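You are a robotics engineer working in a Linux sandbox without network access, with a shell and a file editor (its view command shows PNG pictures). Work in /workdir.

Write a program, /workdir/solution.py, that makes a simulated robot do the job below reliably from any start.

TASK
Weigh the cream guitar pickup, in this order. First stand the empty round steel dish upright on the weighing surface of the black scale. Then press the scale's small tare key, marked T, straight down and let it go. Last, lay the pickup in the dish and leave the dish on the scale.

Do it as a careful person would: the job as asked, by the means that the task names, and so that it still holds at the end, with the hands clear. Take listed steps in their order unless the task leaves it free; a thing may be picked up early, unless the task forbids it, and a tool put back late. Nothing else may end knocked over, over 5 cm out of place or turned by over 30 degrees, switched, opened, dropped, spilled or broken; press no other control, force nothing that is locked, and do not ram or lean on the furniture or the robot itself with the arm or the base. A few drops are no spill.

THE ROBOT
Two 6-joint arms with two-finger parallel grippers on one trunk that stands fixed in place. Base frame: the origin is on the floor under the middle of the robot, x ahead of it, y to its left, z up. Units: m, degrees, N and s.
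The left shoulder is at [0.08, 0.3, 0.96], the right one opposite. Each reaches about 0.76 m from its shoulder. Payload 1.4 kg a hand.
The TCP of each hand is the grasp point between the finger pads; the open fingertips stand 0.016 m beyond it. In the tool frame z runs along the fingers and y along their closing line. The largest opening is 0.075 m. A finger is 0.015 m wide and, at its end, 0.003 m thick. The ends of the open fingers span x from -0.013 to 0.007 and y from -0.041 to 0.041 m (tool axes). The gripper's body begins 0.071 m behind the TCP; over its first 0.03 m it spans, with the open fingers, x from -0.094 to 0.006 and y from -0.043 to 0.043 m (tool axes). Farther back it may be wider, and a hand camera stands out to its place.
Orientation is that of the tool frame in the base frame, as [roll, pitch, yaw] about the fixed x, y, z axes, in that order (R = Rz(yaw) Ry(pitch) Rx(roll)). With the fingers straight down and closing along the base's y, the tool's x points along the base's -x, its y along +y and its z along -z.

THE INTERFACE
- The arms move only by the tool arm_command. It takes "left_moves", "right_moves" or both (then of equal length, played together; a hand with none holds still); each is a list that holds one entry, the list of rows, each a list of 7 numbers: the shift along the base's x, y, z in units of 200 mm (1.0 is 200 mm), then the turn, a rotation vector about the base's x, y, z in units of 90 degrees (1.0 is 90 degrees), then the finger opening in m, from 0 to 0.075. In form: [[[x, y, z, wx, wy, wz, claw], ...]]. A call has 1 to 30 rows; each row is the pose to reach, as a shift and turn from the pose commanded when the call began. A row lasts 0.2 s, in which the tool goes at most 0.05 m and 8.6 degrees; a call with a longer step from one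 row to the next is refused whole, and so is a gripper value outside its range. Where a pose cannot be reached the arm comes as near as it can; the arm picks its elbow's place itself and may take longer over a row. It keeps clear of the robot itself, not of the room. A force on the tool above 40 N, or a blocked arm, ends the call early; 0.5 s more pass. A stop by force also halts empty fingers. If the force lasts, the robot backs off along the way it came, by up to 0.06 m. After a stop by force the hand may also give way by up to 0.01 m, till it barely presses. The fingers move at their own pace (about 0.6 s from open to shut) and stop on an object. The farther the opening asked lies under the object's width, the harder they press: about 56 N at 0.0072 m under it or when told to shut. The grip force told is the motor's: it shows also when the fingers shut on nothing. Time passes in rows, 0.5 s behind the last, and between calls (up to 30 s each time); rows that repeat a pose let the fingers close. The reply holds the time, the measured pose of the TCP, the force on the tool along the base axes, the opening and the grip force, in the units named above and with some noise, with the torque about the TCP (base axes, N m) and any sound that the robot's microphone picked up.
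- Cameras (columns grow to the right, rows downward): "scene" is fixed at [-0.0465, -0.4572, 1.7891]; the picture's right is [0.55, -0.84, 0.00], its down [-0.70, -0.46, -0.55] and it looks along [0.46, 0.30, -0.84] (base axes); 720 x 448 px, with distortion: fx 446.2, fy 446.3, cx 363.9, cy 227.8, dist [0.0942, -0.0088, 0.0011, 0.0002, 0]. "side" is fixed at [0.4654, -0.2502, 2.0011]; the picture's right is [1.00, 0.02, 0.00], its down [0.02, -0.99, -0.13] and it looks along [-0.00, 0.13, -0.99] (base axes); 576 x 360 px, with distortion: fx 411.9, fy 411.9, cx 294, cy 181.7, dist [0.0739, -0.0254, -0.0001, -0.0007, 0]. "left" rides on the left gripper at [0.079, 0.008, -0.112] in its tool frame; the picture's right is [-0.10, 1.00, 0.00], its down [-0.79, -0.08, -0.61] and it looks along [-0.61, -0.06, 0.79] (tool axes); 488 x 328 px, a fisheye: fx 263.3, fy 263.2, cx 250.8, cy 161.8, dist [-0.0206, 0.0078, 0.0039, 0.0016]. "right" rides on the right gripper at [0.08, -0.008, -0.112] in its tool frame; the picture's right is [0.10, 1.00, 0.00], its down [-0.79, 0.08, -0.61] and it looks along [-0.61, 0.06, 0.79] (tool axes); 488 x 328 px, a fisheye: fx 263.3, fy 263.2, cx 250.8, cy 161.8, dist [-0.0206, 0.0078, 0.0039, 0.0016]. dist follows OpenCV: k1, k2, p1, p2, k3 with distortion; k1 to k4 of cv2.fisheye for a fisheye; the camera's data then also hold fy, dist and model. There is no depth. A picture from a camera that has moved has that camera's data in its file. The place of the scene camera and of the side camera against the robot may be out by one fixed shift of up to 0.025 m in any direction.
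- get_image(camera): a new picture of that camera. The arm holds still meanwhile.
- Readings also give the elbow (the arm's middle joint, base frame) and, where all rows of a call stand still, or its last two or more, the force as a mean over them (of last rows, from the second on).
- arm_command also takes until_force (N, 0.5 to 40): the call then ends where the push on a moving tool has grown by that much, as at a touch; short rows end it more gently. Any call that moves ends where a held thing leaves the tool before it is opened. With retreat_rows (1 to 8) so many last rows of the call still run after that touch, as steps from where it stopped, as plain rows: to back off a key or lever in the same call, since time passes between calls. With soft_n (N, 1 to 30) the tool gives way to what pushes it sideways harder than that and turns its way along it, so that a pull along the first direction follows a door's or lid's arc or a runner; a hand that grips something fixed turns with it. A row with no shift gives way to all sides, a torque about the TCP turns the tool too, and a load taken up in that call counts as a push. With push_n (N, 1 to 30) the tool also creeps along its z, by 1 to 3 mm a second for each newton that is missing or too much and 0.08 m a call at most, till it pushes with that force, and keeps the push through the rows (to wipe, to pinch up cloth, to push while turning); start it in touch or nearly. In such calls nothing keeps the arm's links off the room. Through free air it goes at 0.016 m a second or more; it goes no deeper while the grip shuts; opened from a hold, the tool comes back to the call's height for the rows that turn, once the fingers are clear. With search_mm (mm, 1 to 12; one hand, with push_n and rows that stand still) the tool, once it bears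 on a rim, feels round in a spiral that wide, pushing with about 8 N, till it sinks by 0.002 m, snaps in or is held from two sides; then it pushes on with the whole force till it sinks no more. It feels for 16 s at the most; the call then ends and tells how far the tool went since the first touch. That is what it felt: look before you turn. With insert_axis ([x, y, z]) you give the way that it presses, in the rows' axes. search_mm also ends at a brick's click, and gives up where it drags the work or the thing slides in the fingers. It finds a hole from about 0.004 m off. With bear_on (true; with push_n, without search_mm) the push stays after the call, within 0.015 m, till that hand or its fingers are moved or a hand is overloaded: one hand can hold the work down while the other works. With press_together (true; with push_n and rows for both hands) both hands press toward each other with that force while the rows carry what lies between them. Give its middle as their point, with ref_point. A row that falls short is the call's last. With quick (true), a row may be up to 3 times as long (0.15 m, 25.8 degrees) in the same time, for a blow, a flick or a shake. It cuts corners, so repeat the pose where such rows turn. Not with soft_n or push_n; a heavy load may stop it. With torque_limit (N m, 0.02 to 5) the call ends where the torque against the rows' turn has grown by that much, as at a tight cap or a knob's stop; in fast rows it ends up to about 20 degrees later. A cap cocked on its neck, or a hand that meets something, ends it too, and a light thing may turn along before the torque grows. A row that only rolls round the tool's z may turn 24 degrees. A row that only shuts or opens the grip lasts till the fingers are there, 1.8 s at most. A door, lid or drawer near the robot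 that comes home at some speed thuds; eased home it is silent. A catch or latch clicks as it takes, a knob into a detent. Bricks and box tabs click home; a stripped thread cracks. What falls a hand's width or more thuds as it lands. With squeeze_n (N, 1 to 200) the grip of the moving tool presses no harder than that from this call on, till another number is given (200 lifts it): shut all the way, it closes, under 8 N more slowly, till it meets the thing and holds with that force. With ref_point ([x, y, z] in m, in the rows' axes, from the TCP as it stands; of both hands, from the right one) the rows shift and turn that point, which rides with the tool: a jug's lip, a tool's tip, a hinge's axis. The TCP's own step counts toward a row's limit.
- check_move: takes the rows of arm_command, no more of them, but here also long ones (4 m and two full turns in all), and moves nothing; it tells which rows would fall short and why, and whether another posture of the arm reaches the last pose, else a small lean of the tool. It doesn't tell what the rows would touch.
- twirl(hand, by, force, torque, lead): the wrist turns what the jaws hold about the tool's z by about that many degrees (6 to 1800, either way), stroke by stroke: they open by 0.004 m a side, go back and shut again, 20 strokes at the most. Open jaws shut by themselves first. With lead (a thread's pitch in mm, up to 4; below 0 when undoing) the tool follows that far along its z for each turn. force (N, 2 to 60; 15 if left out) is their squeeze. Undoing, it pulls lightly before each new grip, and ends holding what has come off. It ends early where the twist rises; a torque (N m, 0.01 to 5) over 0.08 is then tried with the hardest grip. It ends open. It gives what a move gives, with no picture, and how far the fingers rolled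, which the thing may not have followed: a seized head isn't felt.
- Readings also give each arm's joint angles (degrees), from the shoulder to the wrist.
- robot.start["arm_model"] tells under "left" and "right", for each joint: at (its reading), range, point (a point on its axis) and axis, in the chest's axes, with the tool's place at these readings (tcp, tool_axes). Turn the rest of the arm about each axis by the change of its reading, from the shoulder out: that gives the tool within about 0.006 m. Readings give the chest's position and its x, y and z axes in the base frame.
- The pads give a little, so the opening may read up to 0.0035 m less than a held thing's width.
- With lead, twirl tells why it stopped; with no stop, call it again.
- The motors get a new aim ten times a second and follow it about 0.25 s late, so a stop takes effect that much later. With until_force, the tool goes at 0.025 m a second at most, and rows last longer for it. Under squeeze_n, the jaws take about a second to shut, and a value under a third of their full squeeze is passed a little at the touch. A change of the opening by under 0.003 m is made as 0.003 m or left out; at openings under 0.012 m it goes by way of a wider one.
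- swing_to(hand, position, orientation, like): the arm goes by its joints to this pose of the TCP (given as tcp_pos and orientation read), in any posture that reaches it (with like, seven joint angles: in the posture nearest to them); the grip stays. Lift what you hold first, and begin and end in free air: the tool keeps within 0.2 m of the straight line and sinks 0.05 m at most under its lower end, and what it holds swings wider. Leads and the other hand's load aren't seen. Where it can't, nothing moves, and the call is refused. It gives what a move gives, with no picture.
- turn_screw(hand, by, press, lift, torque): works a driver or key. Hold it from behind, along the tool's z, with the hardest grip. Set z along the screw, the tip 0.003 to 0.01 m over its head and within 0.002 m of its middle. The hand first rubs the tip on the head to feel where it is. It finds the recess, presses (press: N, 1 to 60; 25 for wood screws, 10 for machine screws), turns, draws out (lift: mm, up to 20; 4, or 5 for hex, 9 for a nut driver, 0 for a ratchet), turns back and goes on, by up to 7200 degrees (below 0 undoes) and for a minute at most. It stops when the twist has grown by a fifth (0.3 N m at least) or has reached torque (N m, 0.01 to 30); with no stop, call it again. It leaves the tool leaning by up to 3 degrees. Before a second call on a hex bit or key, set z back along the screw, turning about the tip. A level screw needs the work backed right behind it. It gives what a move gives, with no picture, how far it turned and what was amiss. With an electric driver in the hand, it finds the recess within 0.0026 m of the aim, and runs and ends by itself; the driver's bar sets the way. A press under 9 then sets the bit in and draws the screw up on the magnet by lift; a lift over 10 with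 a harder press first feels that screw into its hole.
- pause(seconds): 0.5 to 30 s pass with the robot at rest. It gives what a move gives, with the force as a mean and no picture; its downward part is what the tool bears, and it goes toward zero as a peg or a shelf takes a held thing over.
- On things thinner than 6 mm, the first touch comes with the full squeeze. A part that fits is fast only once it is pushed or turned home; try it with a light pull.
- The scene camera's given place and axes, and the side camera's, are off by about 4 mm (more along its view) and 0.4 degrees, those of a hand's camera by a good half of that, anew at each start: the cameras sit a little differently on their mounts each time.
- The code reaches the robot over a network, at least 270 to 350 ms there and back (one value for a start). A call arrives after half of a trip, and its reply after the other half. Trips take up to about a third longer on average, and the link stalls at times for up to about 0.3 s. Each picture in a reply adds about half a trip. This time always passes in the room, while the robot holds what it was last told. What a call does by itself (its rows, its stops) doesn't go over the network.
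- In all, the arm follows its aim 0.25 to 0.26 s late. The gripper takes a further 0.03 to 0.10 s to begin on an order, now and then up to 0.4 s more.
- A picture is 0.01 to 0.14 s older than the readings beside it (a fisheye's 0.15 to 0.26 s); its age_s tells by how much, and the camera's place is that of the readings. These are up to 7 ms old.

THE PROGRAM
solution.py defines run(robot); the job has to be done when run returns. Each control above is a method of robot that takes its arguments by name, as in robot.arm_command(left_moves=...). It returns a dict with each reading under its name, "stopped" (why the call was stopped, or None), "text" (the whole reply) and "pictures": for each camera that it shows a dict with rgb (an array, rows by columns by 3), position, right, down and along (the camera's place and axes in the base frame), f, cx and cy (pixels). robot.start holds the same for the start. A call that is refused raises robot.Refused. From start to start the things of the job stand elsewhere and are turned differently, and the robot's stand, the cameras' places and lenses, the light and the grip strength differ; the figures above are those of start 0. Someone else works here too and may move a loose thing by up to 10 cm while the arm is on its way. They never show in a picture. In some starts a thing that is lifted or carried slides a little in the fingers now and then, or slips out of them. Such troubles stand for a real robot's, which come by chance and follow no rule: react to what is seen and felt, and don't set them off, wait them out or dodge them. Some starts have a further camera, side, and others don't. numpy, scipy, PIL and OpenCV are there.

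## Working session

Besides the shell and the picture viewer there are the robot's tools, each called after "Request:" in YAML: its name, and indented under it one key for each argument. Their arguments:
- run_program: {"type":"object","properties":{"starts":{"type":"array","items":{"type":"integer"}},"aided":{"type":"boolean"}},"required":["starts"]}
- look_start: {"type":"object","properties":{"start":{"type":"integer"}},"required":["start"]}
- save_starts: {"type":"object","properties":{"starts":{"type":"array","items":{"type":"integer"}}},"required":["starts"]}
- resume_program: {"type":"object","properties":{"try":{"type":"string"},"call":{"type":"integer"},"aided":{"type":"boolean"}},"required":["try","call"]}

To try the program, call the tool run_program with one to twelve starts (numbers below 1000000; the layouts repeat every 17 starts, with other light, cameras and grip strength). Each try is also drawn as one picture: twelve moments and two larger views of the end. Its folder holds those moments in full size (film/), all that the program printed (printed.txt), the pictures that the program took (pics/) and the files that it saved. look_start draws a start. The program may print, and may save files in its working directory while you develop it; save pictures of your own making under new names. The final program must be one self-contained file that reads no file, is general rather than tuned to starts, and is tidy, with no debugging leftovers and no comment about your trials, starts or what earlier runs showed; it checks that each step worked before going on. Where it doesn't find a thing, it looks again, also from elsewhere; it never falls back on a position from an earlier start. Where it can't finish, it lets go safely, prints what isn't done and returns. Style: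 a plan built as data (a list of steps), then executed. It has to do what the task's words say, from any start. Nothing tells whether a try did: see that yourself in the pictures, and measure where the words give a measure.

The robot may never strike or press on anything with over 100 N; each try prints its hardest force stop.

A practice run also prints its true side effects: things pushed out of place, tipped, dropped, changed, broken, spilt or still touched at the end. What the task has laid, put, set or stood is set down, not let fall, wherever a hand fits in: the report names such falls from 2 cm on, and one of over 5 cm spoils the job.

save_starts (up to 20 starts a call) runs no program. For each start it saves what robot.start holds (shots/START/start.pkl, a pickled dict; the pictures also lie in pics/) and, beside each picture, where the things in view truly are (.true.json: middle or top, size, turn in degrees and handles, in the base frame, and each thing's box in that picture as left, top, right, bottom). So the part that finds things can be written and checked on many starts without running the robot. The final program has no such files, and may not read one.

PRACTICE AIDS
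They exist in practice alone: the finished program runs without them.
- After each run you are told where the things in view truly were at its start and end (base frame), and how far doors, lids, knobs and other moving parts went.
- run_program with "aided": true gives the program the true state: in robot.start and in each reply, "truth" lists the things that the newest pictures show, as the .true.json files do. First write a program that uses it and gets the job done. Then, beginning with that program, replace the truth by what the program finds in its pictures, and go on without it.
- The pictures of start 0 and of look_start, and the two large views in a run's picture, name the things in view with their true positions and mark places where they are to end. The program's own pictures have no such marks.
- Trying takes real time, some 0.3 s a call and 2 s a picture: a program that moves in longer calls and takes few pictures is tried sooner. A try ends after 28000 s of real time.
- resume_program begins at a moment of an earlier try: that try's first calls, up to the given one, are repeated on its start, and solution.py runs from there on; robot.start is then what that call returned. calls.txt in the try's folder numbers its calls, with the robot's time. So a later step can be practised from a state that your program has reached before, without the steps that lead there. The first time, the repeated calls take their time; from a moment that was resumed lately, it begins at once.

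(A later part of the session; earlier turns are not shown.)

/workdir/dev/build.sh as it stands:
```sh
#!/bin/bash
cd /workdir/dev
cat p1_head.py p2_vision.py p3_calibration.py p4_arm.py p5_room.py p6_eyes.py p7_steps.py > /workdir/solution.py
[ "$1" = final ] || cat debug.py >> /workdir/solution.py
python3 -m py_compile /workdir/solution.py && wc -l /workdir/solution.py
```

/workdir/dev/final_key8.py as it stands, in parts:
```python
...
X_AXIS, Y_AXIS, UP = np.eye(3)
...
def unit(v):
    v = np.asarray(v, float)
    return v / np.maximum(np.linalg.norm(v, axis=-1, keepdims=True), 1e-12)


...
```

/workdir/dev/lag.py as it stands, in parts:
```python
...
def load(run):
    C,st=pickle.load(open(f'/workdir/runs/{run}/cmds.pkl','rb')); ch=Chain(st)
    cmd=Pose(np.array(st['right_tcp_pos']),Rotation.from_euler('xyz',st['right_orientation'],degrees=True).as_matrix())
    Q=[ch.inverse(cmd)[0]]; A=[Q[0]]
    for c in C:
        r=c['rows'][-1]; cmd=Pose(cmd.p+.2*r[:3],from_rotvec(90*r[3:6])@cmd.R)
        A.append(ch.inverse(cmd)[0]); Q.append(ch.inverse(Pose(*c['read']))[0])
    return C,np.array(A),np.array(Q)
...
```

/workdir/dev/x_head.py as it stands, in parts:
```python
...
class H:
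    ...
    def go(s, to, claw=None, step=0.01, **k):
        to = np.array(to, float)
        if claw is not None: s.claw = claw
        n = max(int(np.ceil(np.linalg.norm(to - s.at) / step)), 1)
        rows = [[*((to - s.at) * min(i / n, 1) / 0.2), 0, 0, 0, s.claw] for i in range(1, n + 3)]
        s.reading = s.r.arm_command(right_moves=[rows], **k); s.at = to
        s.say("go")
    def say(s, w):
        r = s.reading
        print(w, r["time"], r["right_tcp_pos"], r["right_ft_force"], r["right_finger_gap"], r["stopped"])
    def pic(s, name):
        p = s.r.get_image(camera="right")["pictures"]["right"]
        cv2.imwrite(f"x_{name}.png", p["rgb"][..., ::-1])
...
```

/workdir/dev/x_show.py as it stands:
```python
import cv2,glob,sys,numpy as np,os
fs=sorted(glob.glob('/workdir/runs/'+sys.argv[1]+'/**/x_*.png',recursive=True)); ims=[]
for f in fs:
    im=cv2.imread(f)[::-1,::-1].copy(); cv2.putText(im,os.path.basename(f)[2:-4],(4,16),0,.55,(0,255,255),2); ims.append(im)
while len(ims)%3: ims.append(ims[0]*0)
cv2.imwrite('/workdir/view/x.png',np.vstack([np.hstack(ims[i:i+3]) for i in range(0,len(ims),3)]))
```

View /workdir/view/x.png

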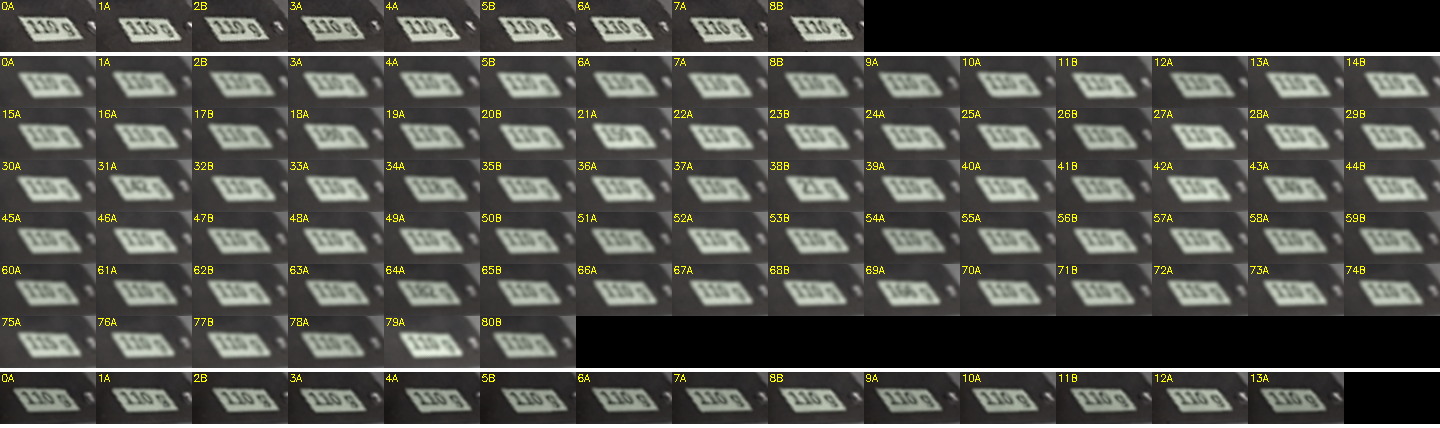

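```bash
cd /workdir/dev; cp final_key8.py ../solution.py; cat > t_rel.py <<'E'
from lib import *
import re
rows=[]
for d in sorted(glob.glob('/workdir/runs/0[1-3]*')):
    if not os.path.exists(d+'/cmds.pkl') or int(os.path.basename(d)[:3])<14: continue
    C,_=pickle.load(open(d+'/cmds.pkl','rb'))
    held=[i for i,c in enumerate(C) if 0.031<c['gap']<0.040 or 0.060<c['gap']<0.072]
    if not held: continue
    j=held[-1]; i=j
    while i-1 in held: i-=1
    if j-i<7 or j+1>=len(C): continue
    Rg,Rr=np.array(C[i]['read'][1]),np.array(C[j]['read'][1])
    up=Rr@Rg.T@UP; y=Rr[:,1]; f=unit(np.cross(y,UP)); f*=np.sign(f@Rr[:,2])
    tip=-np.degrees(np.arcsin(up@f)); cant=np.degrees(np.arcsin(y[2])); gc=np.degrees(np.arcsin(Rg[2,1]))
    lean=np.degrees(np.arccos(-Rr[2,2]))
    rows.append((np.hypot(tip,cant),os.path.basename(d),C[j]['gap']*1e3,tip,cant,gc,lean))
for r in sorted(rows): print("%.1f %s gap %.0f tip %.1f cant %.1f graspcant %.1f lean %.0f"%r, '<<<<' if r[1] in('015_start103','025_start158') else '')
E
python3 t_rel.py; cat t_plan.py; cat t_feas.py
```

```text
0.3 020_start1009 gap 67 tip 0.1 cant -0.3 graspcant 0.8 lean 51 
0.3 020_start1010 gap 35 tip 0.0 cant -0.3 graspcant -0.1 lean 43 
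0.3 014_start26 gap 35 tip 0.3 cant -0.0 graspcant 0.2 lean 39 
0.3 036_start194 gap 67 tip -0.3 cant 0.1 graspcant -0.2 lean 39 
0.4 023_start2015 gap 35 tip 0.3 cant 0.3 graspcant 0.4 lean 43 
0.4 015_start109 gap 35 tip 0.4 cant -0.1 graspcant 0.3 lean 43 
0.5 033_start3016 gap 35 tip -0.5 cant 0.1 graspcant 0.4 lean 43 
0.5 030_start3001 gap 34 tip 0.4 cant 0.4 graspcant 0.4 lean 43 
0.5 025_start162 gap 35 tip -0.4 cant 0.4 graspcant 0.5 lean 43 
0.5 023_start2012 gap 67 tip 0.4 cant -0.4 graspcant 0.4 lean 51 
0.6 033_start3015 gap 67 tip 0.2 cant -0.5 graspcant 0.3 lean 50 
0.6 032_start180 gap 35 tip 0.1 cant 0.5 graspcant 0.5 lean 39 
0.6 020_start1012 gap 35 tip 0.6 cant -0.1 graspcant 0.1 lean 44 
0.7 025_start163 gap 67 tip 0.1 cant 0.7 graspcant 2.3 lean 43 
0.8 021_start1009 gap 67 tip -0.1 cant -0.8 graspcant 0.3 lean 50 
0.9 015_start111 gap 35 tip 0.9 cant 0.3 graspcant 0.5 lean 40 
1.0 016_start142 gap 66 tip 0.1 cant -1.0 graspcant -0.2 lean 51 
1.0 033_start3018 gap 35 tip 1.0 cant 0.0 graspcant 0.2 lean 40 
1.0 023_start2013 gap 34 tip 0.9 cant -0.5 graspcant 0.1 lean 44 
1.2 020_start1013 gap 35 tip 1.2 cant 0.2 graspcant -1.8 lean 38 
1.2 022_start1009 gap 67 tip -1.1 cant -0.5 graspcant 0.4 lean 50 
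1.2 022_start1026 gap 67 tip 0.9 cant -0.8 graspcant 0.1 lean 51 
1.2 030_start3000 gap 35 tip 0.1 cant 1.2 graspcant -0.1 lean 43 
1.2 014_start25 gap 35 tip 0.0 cant 1.2 graspcant -0.2 lean 43 
1.3 023_start2017 gap 34 tip 0.3 cant -1.3 graspcant -1.5 lean 46 
1.3 023_start2014 gap 35 tip 0.0 cant 1.3 graspcant -0.1 lean 43 
1.3 025_start157 gap 67 tip 0.3 cant 1.3 graspcant 1.1 lean 40 
1.3 030_start3002 gap 34 tip 1.2 cant 0.6 graspcant -1.6 lean 44 
1.4 017_start123 gap 35 tip 0.6 cant 1.2 graspcant 1.0 lean 40 
1.4 016_start125 gap 66 tip 1.3 cant -0.5 graspcant 0.4 lean 52 
1.4 023_start2010 gap 35 tip 0.5 cant 1.3 graspcant 1.2 lean 40 
1.5 016_start123 gap 35 tip 0.7 cant 1.3 graspcant 1.5 lean 41 
1.5 035_start189 gap 67 tip 0.2 cant 1.5 graspcant 0.2 lean 39 
1.5 035_start191 gap 36 tip 0.6 cant 1.4 graspcant 1.2 lean 40 
1.5 019_start121 gap 34 tip 0.2 cant 1.5 graspcant 1.7 lean 38 
1.5 020_start1014 gap 35 tip 1.2 cant -1.0 graspcant -1.4 lean 46 
1.6 015_start113 gap 34 tip 1.0 cant -1.3 graspcant -1.4 lean 46 
1.6 020_start1011 gap 35 tip 0.9 cant 1.3 graspcant -0.2 lean 50 
1.6 018_start129 gap 35 tip 1.5 cant 0.7 graspcant -1.5 lean 39 
1.7 036_start195 gap 35 tip 0.6 cant 1.5 graspcant 0.3 lean 43 
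1.7 034_start185 gap 36 tip 0.6 cant 1.6 graspcant 1.0 lean 50 
1.7 033_start3013 gap 35 tip 1.2 cant 1.2 graspcant 1.0 lean 41 
1.7 015_start112 gap 35 tip 1.5 cant 0.9 graspcant -1.5 lean 44 
1.7 033_start3017 gap 35 tip 0.9 cant 1.5 graspcant -0.3 lean 51 
1.7 020_start1007 gap 35 tip 0.7 cant 1.6 graspcant 1.5 lean 41 
1.8 016_start129 gap 35 tip 1.6 cant 0.8 graspcant -1.6 lean 39 
1.8 016_start127 gap 35 tip 1.5 cant 0.9 graspcant -0.1 lean 44 
1.8 015_start117 gap 35 tip 0.2 cant 1.8 graspcant 1.6 lean 49 
1.8 021_start1004 gap 67 tip 1.0 cant -1.5 graspcant -2.0 lean 50 
1.8 030_start3007 gap 34 tip 0.1 cant 1.8 graspcant 1.7 lean 50 
1.8 025_start161 gap 35 tip 1.4 cant 1.2 graspcant 2.4 lean 44 
1.9 014_start28 gap 34 tip 1.3 cant -1.4 graspcant -1.6 lean 46 
1.9 039_start4010 gap 34 tip 0.9 cant 1.7 graspcant 1.6 lean 50 
1.9 016_start140 gap 35 tip 1.2 cant 1.5 graspcant 1.4 lean 41 
2.0 024_start151 gap 35 tip 0.1 cant 2.0 graspcant 1.8 lean 49 
2.1 023_start2016 gap 35 tip 2.0 cant 0.6 graspcant -1.5 lean 45 
2.1 029_start176 gap 36 tip 2.1 cant -0.5 graspcant -1.7 lean 51 
2.2 015_start116 gap 67 tip 1.0 cant 2.0 graspcant 2.2 lean 45 
2.3 015_start105 gap 66 tip 2.2 cant 0.6 graspcant 0.8 lean 46 
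2.3 018_start133 gap 66 tip 0.3 cant 2.3 graspcant 2.7 lean 45 
2.3 014_start32 gap 35 tip 1.4 cant 1.8 graspcant 1.8 lean 50 
2.3 025_start160 gap 34 tip 2.3 cant -0.1 graspcant -0.4 lean 45 
2.3 017_start137 gap 66 tip 1.3 cant -1.9 graspcant -2.0 lean 50 
2.4 018_start137 gap 67 tip 1.1 cant -2.1 graspcant -2.3 lean 49 
2.4 030_start3010 gap 67 tip 1.8 cant -1.5 graspcant -1.9 lean 50 
2.4 023_start2007 gap 67 tip 1.2 cant -2.1 graspcant -2.1 lean 49 
2.4 020_start1008 gap 34 tip 1.3 cant -2.0 graspcant 0.3 lean 47 
2.4 014_start22 gap 35 tip 1.6 cant -1.8 graspcant 0.2 lean 48 
2.5 022_start1020 gap 67 tip 0.1 cant 2.5 graspcant 0.6 lean 45 
2.5 014_start18 gap 67 tip 1.8 cant -1.8 graspcant -1.9 lean 50 
2.6 029_start171 gap 67 tip 0.8 cant -2.4 graspcant -1.2 lean 46 
2.6 016_start133 gap 67 tip 1.5 cant 2.1 graspcant 2.3 lean 46 
2.6 020_start1004 gap 67 tip 2.1 cant -1.5 graspcant -2.1 lean 50 
2.6 030_start3006 gap 67 tip 1.3 cant 2.2 graspcant 1.7 lean 46 
2.6 016_start137 gap 67 tip 1.9 cant -1.8 graspcant -2.0 lean 50 
2.6 020_start1005 gap 66 tip 2.1 cant 1.6 graspcant -1.3 lean 53 
2.7 016_start131 gap 35 tip 1.5 cant 2.2 graspcant 2.3 lean 48 
2.7 036_start196 gap 34 tip 2.7 cant 0.2 graspcant 0.4 lean 45 
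2.8 023_start2011 gap 35 tip 1.2 cant -2.5 graspcant -0.5 lean 50 
2.8 014_start17 gap 66 tip 1.5 cant 2.3 graspcant 0.9 lean 46 
2.8 022_start1021 gap 67 tip 1.6 cant -2.2 graspcant -1.5 lean 50 
2.8 033_start3014 gap 34 tip 1.7 cant -2.2 graspcant 0.0 lean 47 
2.8 023_start2006 gap 35 tip 1.9 cant 2.1 graspcant 4.2 lean 47 
2.8 015_start107 gap 35 tip 2.1 cant -1.9 graspcant 0.1 lean 48 
2.9 030_start3004 gap 35 tip 1.8 cant 2.2 graspcant 2.0 lean 48 
2.9 035_start188 gap 67 tip 0.9 cant -2.7 graspcant -2.5 lean 46 
2.9 018_start131 gap 35 tip 1.7 cant 2.3 graspcant 2.4 lean 48 
2.9 035_start190 gap 67 tip 2.8 cant 0.7 graspcant 3.1 lean 47 
3.0 022_start1005 gap 67 tip 2.4 cant 1.8 graspcant -1.2 lean 52 
3.0 022_start1022 gap 67 tip 2.1 cant 2.1 graspcant -0.9 lean 52 
3.2 024_start155 gap 36 tip 2.5 cant 1.9 graspcant -1.4 lean 50 
3.2 015_start103 gap 67 tip 2.6 cant -1.9 graspcant -2.2 lean 50 <<<<
3.3 036_start197 gap 35 tip 3.2 cant 0.6 graspcant -2.4 lean 52 
3.3 023_start2008 gap 67 tip 2.2 cant 2.5 graspcant -0.7 lean 52 
3.4 030_start3011 gap 67 tip 2.5 cant 2.3 graspcant -0.6 lean 53 
3.5 016_start121 gap 67 tip 2.5 cant 2.4 graspcant -0.6 lean 52 
3.6 032_start181 gap 35 tip 3.4 cant -1.1 graspcant -1.2 lean 49 
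3.7 021_start1006 gap 67 tip 3.5 cant 1.1 graspcant 0.8 lean 48 
3.7 021_start1005 gap 35 tip 3.5 cant 1.2 graspcant 5.2 lean 49 
3.7 030_start3009 gap 67 tip 2.9 cant 2.4 graspcant 0.1 lean 48 
3.9 020_start1003 gap 66 tip 3.1 cant 2.4 graspcant 0.4 lean 47 
3.9 016_start119 gap 66 tip 3.4 cant 1.8 graspcant -0.0 lean 49 
4.0 030_start3003 gap 67 tip 1.9 cant -3.5 graspcant -1.7 lean 48 
4.0 019_start119 gap 67 tip 3.4 cant 2.1 graspcant -0.2 lean 48 
4.1 021_start1003 gap 66 tip 3.4 cant 2.2 graspcant 0.1 lean 48 
4.4 015_start115 gap 35 tip 3.5 cant 2.6 graspcant 6.5 lean 54 
4.4 020_start1006 gap 66 tip 4.3 cant 0.9 graspcant 0.9 lean 49 
4.4 015_start118 gap 67 tip 4.1 cant -1.6 graspcant -1.8 lean 51 
4.5 025_start158 gap 66 tip 1.2 cant -4.3 graspcant -6.0 lean 51 <<<<
4.6 025_start164 gap 35 tip 4.4 cant -1.3 graspcant -1.3 lean 49 
4.8 033_start3012 gap 66 tip 4.7 cant 0.9 graspcant 0.7 lean 49 
5.0 024_start153 gap 35 tip 4.4 cant 2.5 graspcant 0.8 lean 49 
5.6 035_start192 gap 67 tip 3.5 cant -4.4 graspcant -6.7 lean 51 
5.6 015_start114 gap 34 tip 5.2 cant 2.2 graspcant 2.3 lean 52 
5.8 028_start169 gap 67 tip 5.5 cant -1.9 graspcant -2.0 lean 53 
6.5 016_start135 gap 67 tip 6.4 cant -1.4 graspcant -1.7 lean 54 
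7.1 024_start152 gap 35 tip 6.8 cant -1.9 graspcant -2.0 lean 53 
7.3 014_start30 gap 34 tip 2.7 cant 6.8 graspcant 9.7 lean 54 
7.5 030_start3008 gap 67 tip 7.2 cant -1.9 graspcant -2.1 lean 54 
7.8 030_start3005 gap 35 tip 2.5 cant 7.4 graspcant 11.3 lean 53 
11.2 033_start183 gap 34 tip 2.7 cant 10.9 graspcant 12.7 lean 54 
11.8 019_start127 gap 35 tip -0.3 cant 11.8 graspcant 10.7 lean 38 
13.1 036_start193 gap 34 tip 13.1 cant -1.2 graspcant 14.0 lean 52 
81.8 024_start156 gap 66 tip 81.7 cant 2.8 graspcant 0.9 lean 38 
84.9 025_start159 gap 67 tip 84.8 cant 4.2 graspcant -0.1 lean 45 
import time,sys,os,pickle,types
exec(''.join(open(f).read() for f in ('p1_head.py','p2_vision.py','p3_calibration.py','p4_arm.py','p5_room.py')))
import kin
np.set_printoptions(linewidth=220,suppress=True,precision=0)
def desc(pl,pose):
    q,sp=pl.arm.solve(pose); z=pl.facing(pose.p).T@pose.R[:,2]
    return f'f{np.degrees(np.arctan2(z[0],-z[2])):3.0f} s{np.degrees(np.arcsin(z[1])):3.0f} r{q[5]:4.0f} sp{sp:2.0f}'
def pick(pl,pk,goal):
    g,c=pl.pickup_grasp(pk,goal); line=f' | pick c{c:.1f} '
    if c<np.inf:
        hold=pk.inverse()@g
        if hold.R[0,2]<0: hold=standing(0,0,0,180)@hold
        p2,c2=pl.pickup_hand(goal,hold); line+=f'{desc(pl,g)} {hold.p*1e3} -> {desc(pl,p2)} c{c2:.1f}'
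    return c,line
for s in range(17):
    d,T=kin.load(s); arm=Arm(types.SimpleNamespace(start=d)); room=Room(); pl=Planner(arm,room)
    pan=np.array(T['bench scale pan']['top']); room.put('scale',standing(pan[0]-.018,pan[1],.9,0))
    lows=[pl.viewpoint(room.poses['scale'].at(DISPLAY_MIDDLE/2),r).carry(hand_points(.075))[:,2].min() for r in (0,-70,70)]
    room.put('dish',standing(*T['steel parts dish']['centre'][:2],.9,0)); P=T['cream humbucker pickup']; room.put('pickup',standing(*P['centre'][:2],.9,P['yaw']))
    lows+=[pl.viewpoint(room.poses[n].p,0).carry(hand_points(.075))[:,2].min() for n in ('dish','pickup')]
    goal=standing(pan[0],pan[1],.918,0); t0=time.time(); aim=goal.shifted(-DISH_SETBACK*pl.facing(pan)[:,0])
    g,c=pl.dish_grasp(room.poses['dish'],aim); 
    dish=room.poses['dish']; hold=dish.inverse()@g; hold=standing(0,0,0,angle_about(UP,-hold.p,X_AXIS))@hold
    p2,c2=pl.dish_hand(aim,hold)
    line=f'{s:2d} dish c{c:.1f} {desc(pl,g)} -> {desc(pl,p2)}'
    room.put('dish',goal)
    k,c=pl.key_hand(room.poses['scale'].at(KEY_TOP)); line+=f' | key {desc(pl,k)}'
    pk=room.poses['pickup']; c,l=pick(pl,pk,goal); line+=l
    line+=f' low {min(lows)*1e3-900:.0f} {time.time()-t0:.1f}s'
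    if c>3:
        try:
            o,a,b=pl.pickup_slide(pk); p2=b@a.inverse()@pk; room.put('pickup',p2)
            line+=f'\n      slide {o*1e3:.0f} {desc(pl,a)} -> {desc(pl,b)} {p2.p*1e3} turn {wrapped(p2.yaw-pk.yaw):.0f}'+pick(pl,p2,goal)[1]
        except Trouble as e: line+=f'\n      {e}'
    print(line,flush=True)
from lib import *
class R: pass
def setup(run):
    d=glob.glob(f'/workdir/runs/{run}')[0]
    cmds,start=pickle.load(open(d+'/cmds.pkl','rb')); Ls=looks(run)
    arm=Arm.__new__(Arm); arm.chain=Chain(start)
    L=Ls[-1]; mount=Pose(*L['tool']).inverse()@Pose(*L['camera'])
    arm.calibration=Calibration(arm.chain,mount); arm.calibration.state=L['state'].copy(); arm.calibration.state[16:]=0
    room=Room(); room.bench=L['state'][14]
    first={}
    for l in Ls:
        for k,v in l['things'].items(): first.setdefault(k,Pose(*v))
    for k in first: room.put(k,first[k]); room.free_up_to(k)
    room.put('scale',Pose(*L['things']['scale'])); room.put('dish',Pose(*L['things']['dish']))
    return Planner(arm,room),room,first['pickup']
def cases(n,seed=0):
    rng=np.random.default_rng(seed)
    for run in sorted(glob.glob('/workdir/runs/030_*')):
        pl,room,p0=setup(os.path.basename(run)); d0=room.depth; k=0
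        while k<n:
            kind=['moved','up','side','back'][k%4]
            if kind=='moved':
                a=rng.uniform(0,6.28); p=p0.p+rng.uniform(.04,.1)*np.array([np.cos(a),np.sin(a),0]); yaw=p0.yaw+rng.uniform(-10,10)
            else:
                p=p0.p+rng.uniform(0,.7)*(room.poses['dish'].p-p0.p)+rng.normal(0,.025,3); yaw=p0.yaw+rng.uniform(-50,50)
            pose=standing(p[0],p[1],room.bench,yaw)
            if box_distance(room.poses['scale'].local(pose.carry(PICKUP_POINTS)),SCALE_HALF).min()<.003 or not .5<p[0]<(.70 if kind=='moved' else .73): continue
            k+=1
            room.things['pickup']={'side':ON_SIDE,'back':ON_BACK}.get(kind,THINGS['pickup']); room.depth=d0
            room.put('pickup',pose); room.free_up_to('pickup')
            yield os.path.basename(run),kind,pl,room,pose
if __name__=='__main__':
    import collections; C=collections.Counter(); N=collections.Counter(); t=time.time()
    for run,kind,pl,room,pose in cases(int(sys.argv[1])):
        g,c,grip=pl.pickup_grasp(pose,room.poses['dish']); N[kind]+=1
        if np.isinf(c):
            C[kind]+=1; print(run,kind,pose.p[:2],'yaw %.0f'%wrapped(pose.yaw,180),'to scale %.0f'%(1e3*box_distance(room.poses['scale'].local(pose.carry(PICKUP_POINTS)),SCALE_HALF).min()),'depth %.3f'%room.depth,flush=True)
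    print(C,N,time.time()-t)
```

```bash
cd /workdir; cat dev/x_head.py > solution.py; cat >> solution.py <<'E'
def run(robot):
    h = H(robot); h.say("start"); print(robot.start["right_orientation"])
    p0 = np.array(robot.start["right_tcp_pos"])
    view = np.array([-0.03, -0.02, 0.0])
    h.go(view); h.pic("1_stuck")
    to = np.array([0.503, -0.012, 0.972]) - p0
    h.go([to[0], to[1], 0], claw=0.0); h.go(to, step=0.006); h.pic("2_near")
    for i in range(14):
        z = h.reading["right_tcp_pos"][2]; to = to - [0, 0, 0.004]; h.go(to, step=0.002)
        if z - h.reading["right_tcp_pos"][2] < 0.0013 and i > 2: break
    h.pic("3_touch")
    h.go([to[0], to[1], 0]); h.go(view, claw=0.075); h.pic("4_after")
E
```

```text
(no output)
```

Request:
resume_program:
  try: "041_start5012"
  call: 77

```text
start 5012: the program ran to its end; ended at 221 s after 15 calls; force stops 0; side effects: none; picture: runs/047_start5012/film.png
truly, at the start (base frame, m): steel parts dish middle [0.628, -0.487, 0.921], turned 10.0 degrees; bench scale pan top [0.608, -0.062, 0.918], turned -90.0 degrees; bench scale tare button middle [0.504, -0.117, 0.919], slid to -0.0 (shut 0.0, open 0.002); cream humbucker pickup middle [0.628, -0.232, 0.909], turned -87.0 degrees; parts dish top [0.628, -0.487, 0.914], turned 10.0 degrees; bench scale middle [0.59, -0.062, 0.909], turned -90.0 degrees
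truly, at the end (base frame, m): steel parts dish middle [0.606, -0.059, 0.939], turned 55.0 degrees; bench scale pan top [0.608, -0.062, 0.918], turned -90.0 degrees; bench scale tare button middle [0.504, -0.117, 0.919], slid to -0.0 (shut 0.0, open 0.002); cream humbucker pickup middle [0.603, -0.062, 0.941], turned -67.0 degrees; parts dish top [0.606, -0.059, 0.932], turned 55.0 degrees; bench scale middle [0.59, -0.062, 0.909], turned -90.0 degrees; water bottle middle [0.81, 0.008, 1.006], turned -180.0 degrees; black control knob middle [0.794, -0.265, 0.993], turned -180.0 degrees; lid middle [0.81, 0.008, 1.11], turned 180.0 degrees; potentiometer middle [0.794, -0.265, 1.073], turned 180.0 degrees; neck screw middle [0.778, -0.268, 0.915], turned -171.0 degrees; third left parts cabinet drawer middle [0.813, -0.264, 1.002], slid to 0.0 (shut 0.0, open 0.125); second left parts cabinet drawer middle [0.813, -0.264, 1.075], slid to 0.0 (shut 0.0, open 0.125); bottom left parts cabinet drawer middle [0.813, -0.264, 0.929], slid to 0.0 (shut 0.0, open 0.125); black control knob middle [0.829, -0.265, 0.993], turned -180.0 degrees; potentiometer middle [0.834, -0.265, 1.073], turned 180.0 degrees
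truly, parts that move: bench scale tare button slides from 0 (shut) to 2 (open) mm: -0 at the start, -0 to -0 on the way, -0 at the end; bottom left parts cabinet drawer slides from 0 (shut) to 125 (open) mm: 0 at the start, 0 to 0 on the way, 0 at the end; third left parts cabinet drawer slides from 0 (shut) to 125 (open) mm: 0 at the start, 0 to 0 on the way, 0 at the end; second left parts cabinet drawer slides from 0 (shut) to 125 (open) mm: 0 at the start, 0 to 0 on the way, 0 at the end; top left parts cabinet drawer slides from 0 (shut) to 125 (open) mm: 0 at the start, 0 to 0 on the way, 0 at the end
start 192.7 [0.5514, -0.0776, 1.0282] [6.3, 2.8, 2.3] 0.075 None
[177.6, 38.8, -162.1]
go 194.9 [0.5211, -0.0936, 1.0303] [5.9, 3.1, 2.9] 0.075 None
go 198.6 [0.501, -0.0116, 1.0394] [-4.7, -3.9, -2.1] 0.0 None
go 201.9 [0.5018, -0.0092, 0.9751] [4.7, 3.2, 1.6] 0.0 None
go 204.4 [0.5016, -0.0097, 0.9699] [4.6, 3.4, 1.3] 0.0 None
go 206.2 [0.5021, -0.0092, 0.9681] [4.6, 2.6, 1.2] 0.0 None
go 208.2 [0.5014, -0.0095, 0.9626] [5.1, 2.4, 1.2] 0.0 None
go 210.1 [0.5011, -0.0097, 0.9566] [3.6, 2.7, 1.0] 0.0 None
go 211.9 [0.5018, -0.01, 0.9541] [4.1, 2.1, 2.0] 0.0 None
go 213.8 [0.503, -0.0093, 0.9528] [3.0, 2.7, 0.5] 0.0 None
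go 217.4 [0.502, -0.0106, 1.0372] [-4.4, -3.3, -3.0] 0.0 None
go 220.5 [0.5209, -0.0931, 1.0307] [4.6, 2.9, 2.3] 0.075 None
```

```bash
cd /workdir; python3 dev/x_show.py "047_*"
```

```text
(no output)
```

View /workdir/view/x.png

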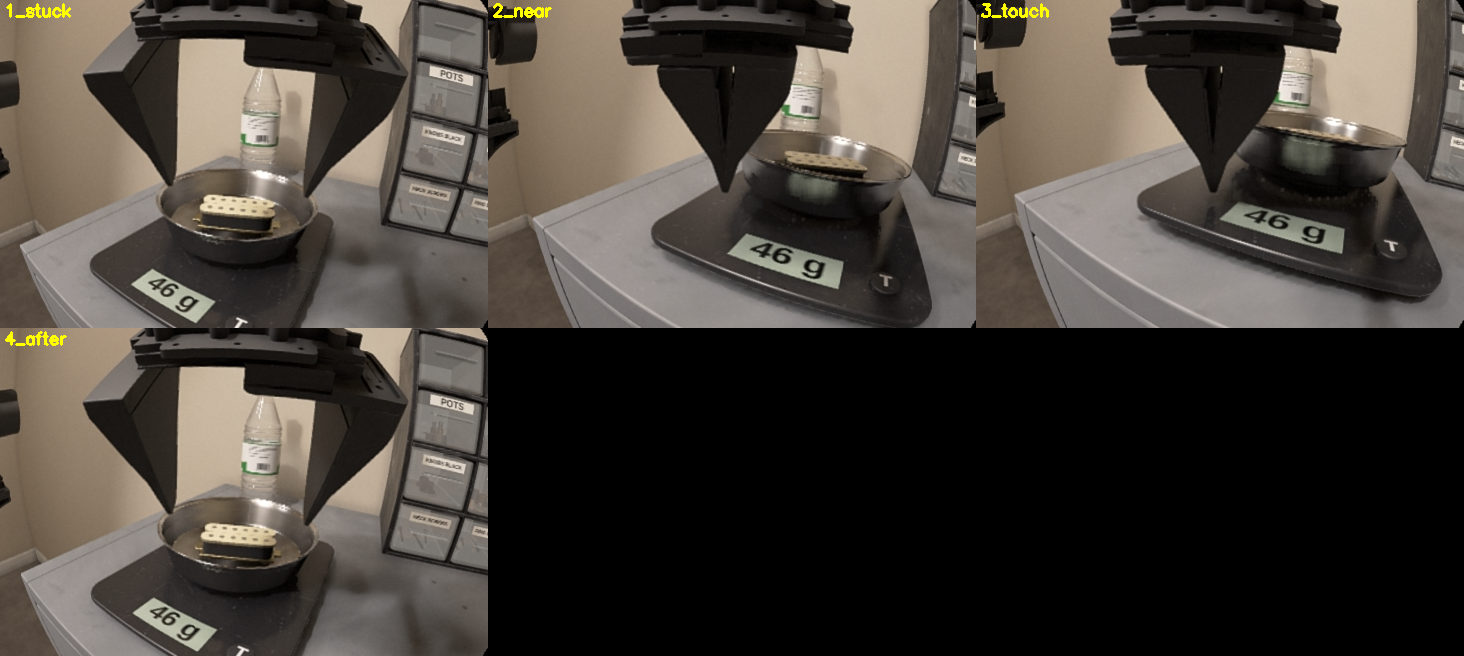

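```bash
cd /workdir; cat dev/x_head.py > solution.py; cat >> solution.py <<'E'
def run(robot):
    h = H(robot); h.say("start")
    p0 = np.array(robot.start["right_tcp_pos"])
    view = np.array([-0.03, -0.02, 0.0])
    to = np.array([0.503, -0.012, 0.955]) - p0
    h.go([to[0], to[1], 0], claw=0.0); h.go(to, step=0.006)
    for i in range(8):
        to = to - [0, 0, 0.004]; h.go(to, step=0.002); h.pic(f"{i}_down")
    h.go([to[0], to[1], 0]); h.go(view, claw=0.075); h.pic("9_after")
E
```

```text
(no output)
```

Request:
resume_program:
  try: "041_start5012"
  call: 77

```text
start 5012: the program ran to its end; ended at 227 s after 21 calls; force stops 0; side effects: none; picture: runs/048_start5012/film.png
truly, at the start (base frame, m): steel parts dish middle [0.628, -0.487, 0.921], turned 10.0 degrees; bench scale pan top [0.608, -0.062, 0.918], turned -90.0 degrees; bench scale tare button middle [0.504, -0.117, 0.919], slid to -0.0 (shut 0.0, open 0.002); cream humbucker pickup middle [0.628, -0.232, 0.909], turned -87.0 degrees; parts dish top [0.628, -0.487, 0.914], turned 10.0 degrees; bench scale middle [0.59, -0.062, 0.909], turned -90.0 degrees
truly, at the end (base frame, m): steel parts dish middle [0.606, -0.059, 0.939], turned 55.0 degrees; bench scale pan top [0.608, -0.062, 0.918], turned -90.0 degrees; bench scale tare button middle [0.504, -0.117, 0.919], slid to -0.0 (shut 0.0, open 0.002); cream humbucker pickup middle [0.603, -0.062, 0.941], turned -67.0 degrees; parts dish top [0.606, -0.059, 0.932], turned 55.0 degrees; bench scale middle [0.59, -0.062, 0.909], turned -90.0 degrees; water bottle middle [0.81, 0.008, 1.006], turned -180.0 degrees; black control knob middle [0.794, -0.265, 0.993], turned -180.0 degrees; lid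 middle [0.81, 0.008, 1.11], turned 180.0 degrees; neck screw middle [0.79, -0.24, 0.915], turned -180.0 degrees; potentiometer middle [0.794, -0.265, 1.073], turned 180.0 degrees; neck screw middle [0.778, -0.268, 0.915], turned -171.0 degrees; third left parts cabinet drawer middle [0.813, -0.264, 1.002], slid to 0.0 (shut 0.0, open 0.125); second left parts cabinet drawer middle [0.813, -0.264, 1.075], slid to 0.0 (shut 0.0, open 0.125); bottom left parts cabinet drawer middle [0.813, -0.264, 0.929], slid to 0.0 (shut 0.0, open 0.125); black control knob middle [0.829, -0.265, 0.993], turned -180.0 degrees
truly, parts that move: bench scale tare button slides from 0 (shut) to 2 (open) mm: -0 at the start, -0 to -0 on the way, -0 at the end; third left parts cabinet drawer slides from 0 (shut) to 125 (open) mm: 0 at the start, 0 to 0 on the way, 0 at the end; second left parts cabinet drawer slides from 0 (shut) to 125 (open) mm: 0 at the start, 0 to 0 on the way, 0 at the end; bottom left parts cabinet drawer slides from 0 (shut) to 125 (open) mm: 0 at the start, 0 to 0 on the way, 0 at the end; top left parts cabinet drawer slides from 0 (shut) to 125 (open) mm: 0 at the start, 0 to 0 on the way, 0 at the end
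start 192.7 [0.5514, -0.0777, 1.0281] [6.6, 1.7, 3.2] 0.075 None
go 195.9 [0.5031, -0.0099, 1.0295] [3.1, 1.0, 0.7] 0.0 None
go 199.8 [0.5016, -0.0095, 0.9587] [4.5, 3.5, 0.9] 0.0 None
go 201.7 [0.5016, -0.0097, 0.9538] [3.8, 1.9, 1.3] 0.0 None
go 204.1 [0.5017, -0.0096, 0.9503] [4.1, 3.1, 1.2] 0.0 None
go 206.7 [0.5026, -0.0088, 0.9501] [1.9, 0.8, 1.2] 0.0 None
go 209.2 [0.5027, -0.0086, 0.9491] [4.5, 3.2, 3.6] 0.0 None
go 211.7 [0.5025, -0.0088, 0.9488] [2.6, 2.3, 3.7] 0.0 None
go 214.3 [0.5034, -0.0089, 0.9488] [3.3, 2.2, 5.5] 0.0 None
go 216.9 [0.5047, -0.0082, 0.9485] [2.0, 1.8, 5.2] 0.0 None
go 219.3 [0.5047, -0.0076, 0.9483] [4.5, 2.6, 7.5] 0.0 None
go 223.3 [0.5014, -0.0102, 1.0388] [-4.9, -4.4, -4.2] 0.0 None
go 226.4 [0.5202, -0.0938, 1.0305] [4.1, 2.0, 2.4] 0.075 None
```

```bash
cd /workdir; python3 dev/x_show.py "048_*"
```

```text
(no output)
```

View /workdir/view/x.png

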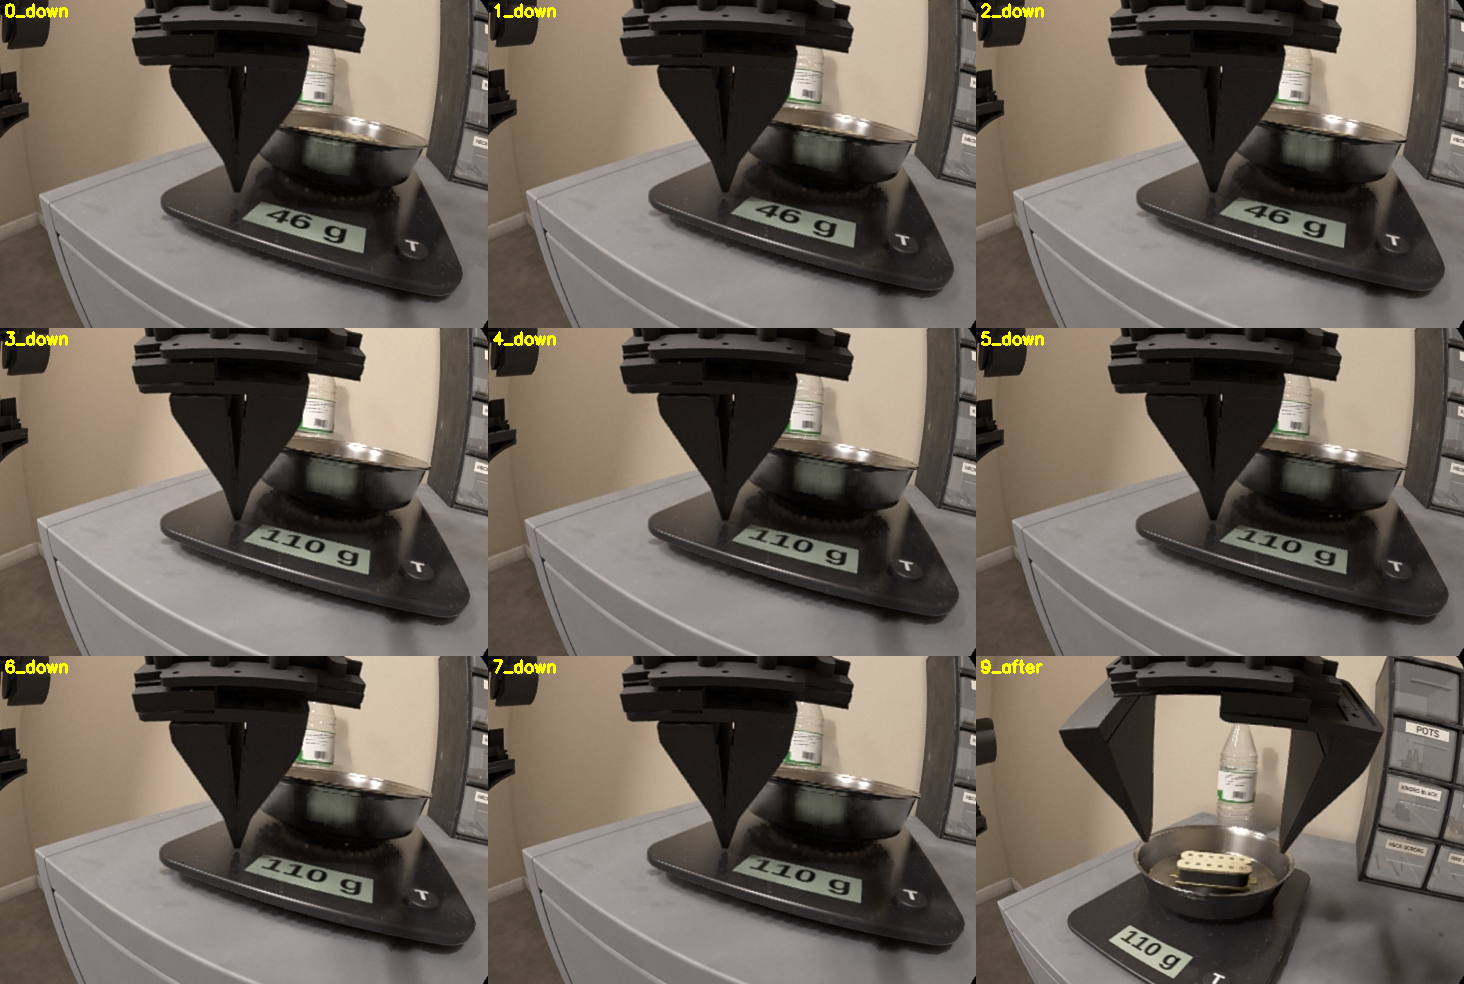

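```bash
cd /workdir/dev; mkdir -p old9; cp p?_*.py old9/; ./build.sh final; cmp ../solution.py final_key8.py && echo same; sed -n 1,70p p1_head.py; cat brief.sh; grep -n "key_hand" *.py | grep -v "^final\|^old"
```

```text
1537 /workdir/solution.py
same
"""Weigh the guitar pickup: dish onto the scale, press the tare key, pickup into the dish.

The fixed cameras give a first idea of where things are; the hand camera measures them.
The scale serves as a calibration target for the arm, whose readings are some degrees off.
Tool poses are chosen from candidates by reach and clearance. PLAN, at the end, lists the steps.
Units are metres, degrees and newtons; a thing's pose is that of the middle of its foot.
"""
import copy
from collections import namedtuple

import cv2
import numpy as np
from scipy.spatial.transform import Rotation

HAND = "right"
FIXED_CAMERAS = ("scene", "side")
BENCH_HEIGHT = 0.90  # nominal; the calibration measures it
BENCH_MIDDLE, BENCH_HALF = np.array([0.58, -0.22, BENCH_HEIGHT]), np.array([0.18, 0.42])  # the part within reach
WAITING_PLACE = np.array([0.40, -0.35, 1.03])  # of the hand, in front of the bench
NEAR_DEPTH = 0.62  # up to here the bench's front is free

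# The scale, with x from its display toward its back.
SCALE_HALF = np.array([0.110, 0.085])
SCALE_HEIGHT = 0.018
SCALE_CORNER = 0.020
DISPLAY_MIDDLE = np.array([-0.0861, 0.0, SCALE_HEIGHT])
DISPLAY_HALF = np.array([0.01235, 0.0308])
KEY_TOP = np.array([-0.086, -0.055, SCALE_HEIGHT + 0.003])
PAN_MIDDLE = np.array([0.018, 0.0, SCALE_HEIGHT])

# The dish, a flared bowl on a narrower foot, as circles of (radius, height).
DISH_RIM, DISH_FLOOR, DISH_FOOT = np.array([[0.0735, 0.042], [0.063, 0.012], [0.045, 0.0]])
DISH_WALL = np.array([0.0705, 0.042])  # the wall's top, under the rim's lip
DISH_FLARE = np.degrees(np.arctan2(*(DISH_WALL - DISH_FLOOR)))
DISH_INSIDE = 0.014  # the height at which a thing lies in it

PICKUP_HALF = np.array([0.034, 0.018])
PICKUP_HEIGHT = 0.018
PICKUP_TABS = 0.0415  # from the middle to the end of a mounting tab
POLE_PITCH = 0.0102

# The hand, in tool axes. A finger's y counts outward from its pad.
WIDE_OPEN = 0.075
FINGER_BACK = np.array([[0.007, 0.0023, 0.0134], [0.007, 0.0069, -0.0124], [0.007, 0.0253, -0.057]])
FINGER_FRONT = np.array([[-0.0077, 0.0, 0.0134], [-0.0481, 0.0, -0.045]])
FINGER_SECTIONS = [((-0.006, 0.007), (0, 0.003), (0.016,)), ((-0.026, 0.007), (0, 0.007), (-0.0124,)),
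                   ((-0.056, 0.007), (0, 0.025), (-0.057,))]
FINGERTIP = np.array([0.005, 0.0, 0.016])
BODY = (-0.094, -0.044, 0.006), (-0.055, 0, 0.055), (-0.057, -0.10)
CAMERA = (0.066, 0.096), (-0.023, 0.007), (-0.10, -0.13)
CAMERA_STALK = (0.02, 0.04), (-0.015, 0.01), (-0.10, -0.13)
WRIST = (-0.15, -0.08, -0.01), (-0.035, 0.035), (-0.14, -0.21)  # does not roll with the tool

# How the things are handled.
# A grip: the opening on the way in, the gaps that mean a hold, how much wider it lets go, and the load.
Grip = namedtuple("Grip", "name opening least_gap most_gap release weight")
BY_WALL = Grip("dish", 0.04, 0.001, 0.008, 0.025, 2.5)
BY_SIDES = Grip("pickup", 0.058, 0.031, 0.040, 0.011, 1.2)
BY_ENDS = Grip("pickup", WIDE_OPEN, 0.060, 0.072, 0.011, 1.2)
BY_FACES = Grip("pickup", 0.05, 0.013, 0.024, 0.011, 1.2)
HOVER = 0.05  # the hand looks again from this far above its goal
JUST_ABOVE = 0.022  # and pauses this far above it
CARRY = 0.04  # the height of a carried thing over the bench
CLEAR = 0.11  # the height over the bench at which the fingers are clear of the things
KEY_FORCE = 8.0  # added after the click, to take the key all the way down

ORIGIN = np.zeros(3)
X_AXIS, Y_AXIS, UP = np.eye(3)
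FINGERS_DOWN = np.diag([-1.0, 1.0, -1.0])

#!/bin/bash
# brief.sh RUNGLOB [from-pattern]
for r in /workdir/runs/$1; do echo "--- $(basename $r)"; awk -v p="${2:-.}" '$0~p{f=1} f' $r/dbg.txt | grep -E "^(SPOT|MEASURE|DROP|GRASP|GRAZE|Traceback|  File|[A-Za-z]*Error)|^== (survey|move_dish|press_key|move_pickup) TROUBLE" | grep -v "SPOT scale" | sed -E 's/ vs expected.*ERR/ ERR/; s/ yaw -?[0-9.]+//; s/Grip\(name=.pickup., //; s/, least_gap.*//' | cut -c1-130; done
p5_room.py:197:    def key_hand(self, key):
p7_steps.py:151:        press = planner.feasible(planner.key_hand(room.poses["scale"].at(KEY_TOP)), "reach the key")
t_el.py:5:    r,c2=pl.pickup_hand(room.poses['dish'],hold,grip); k,c3=pl.key_hand(room.poses['scale'].at(KEY_TOP))
t_plan.py:27:    k,c=pl.key_hand(room.poses['scale'].at(KEY_TOP)); line+=f' | key {desc(pl,k)}'
```

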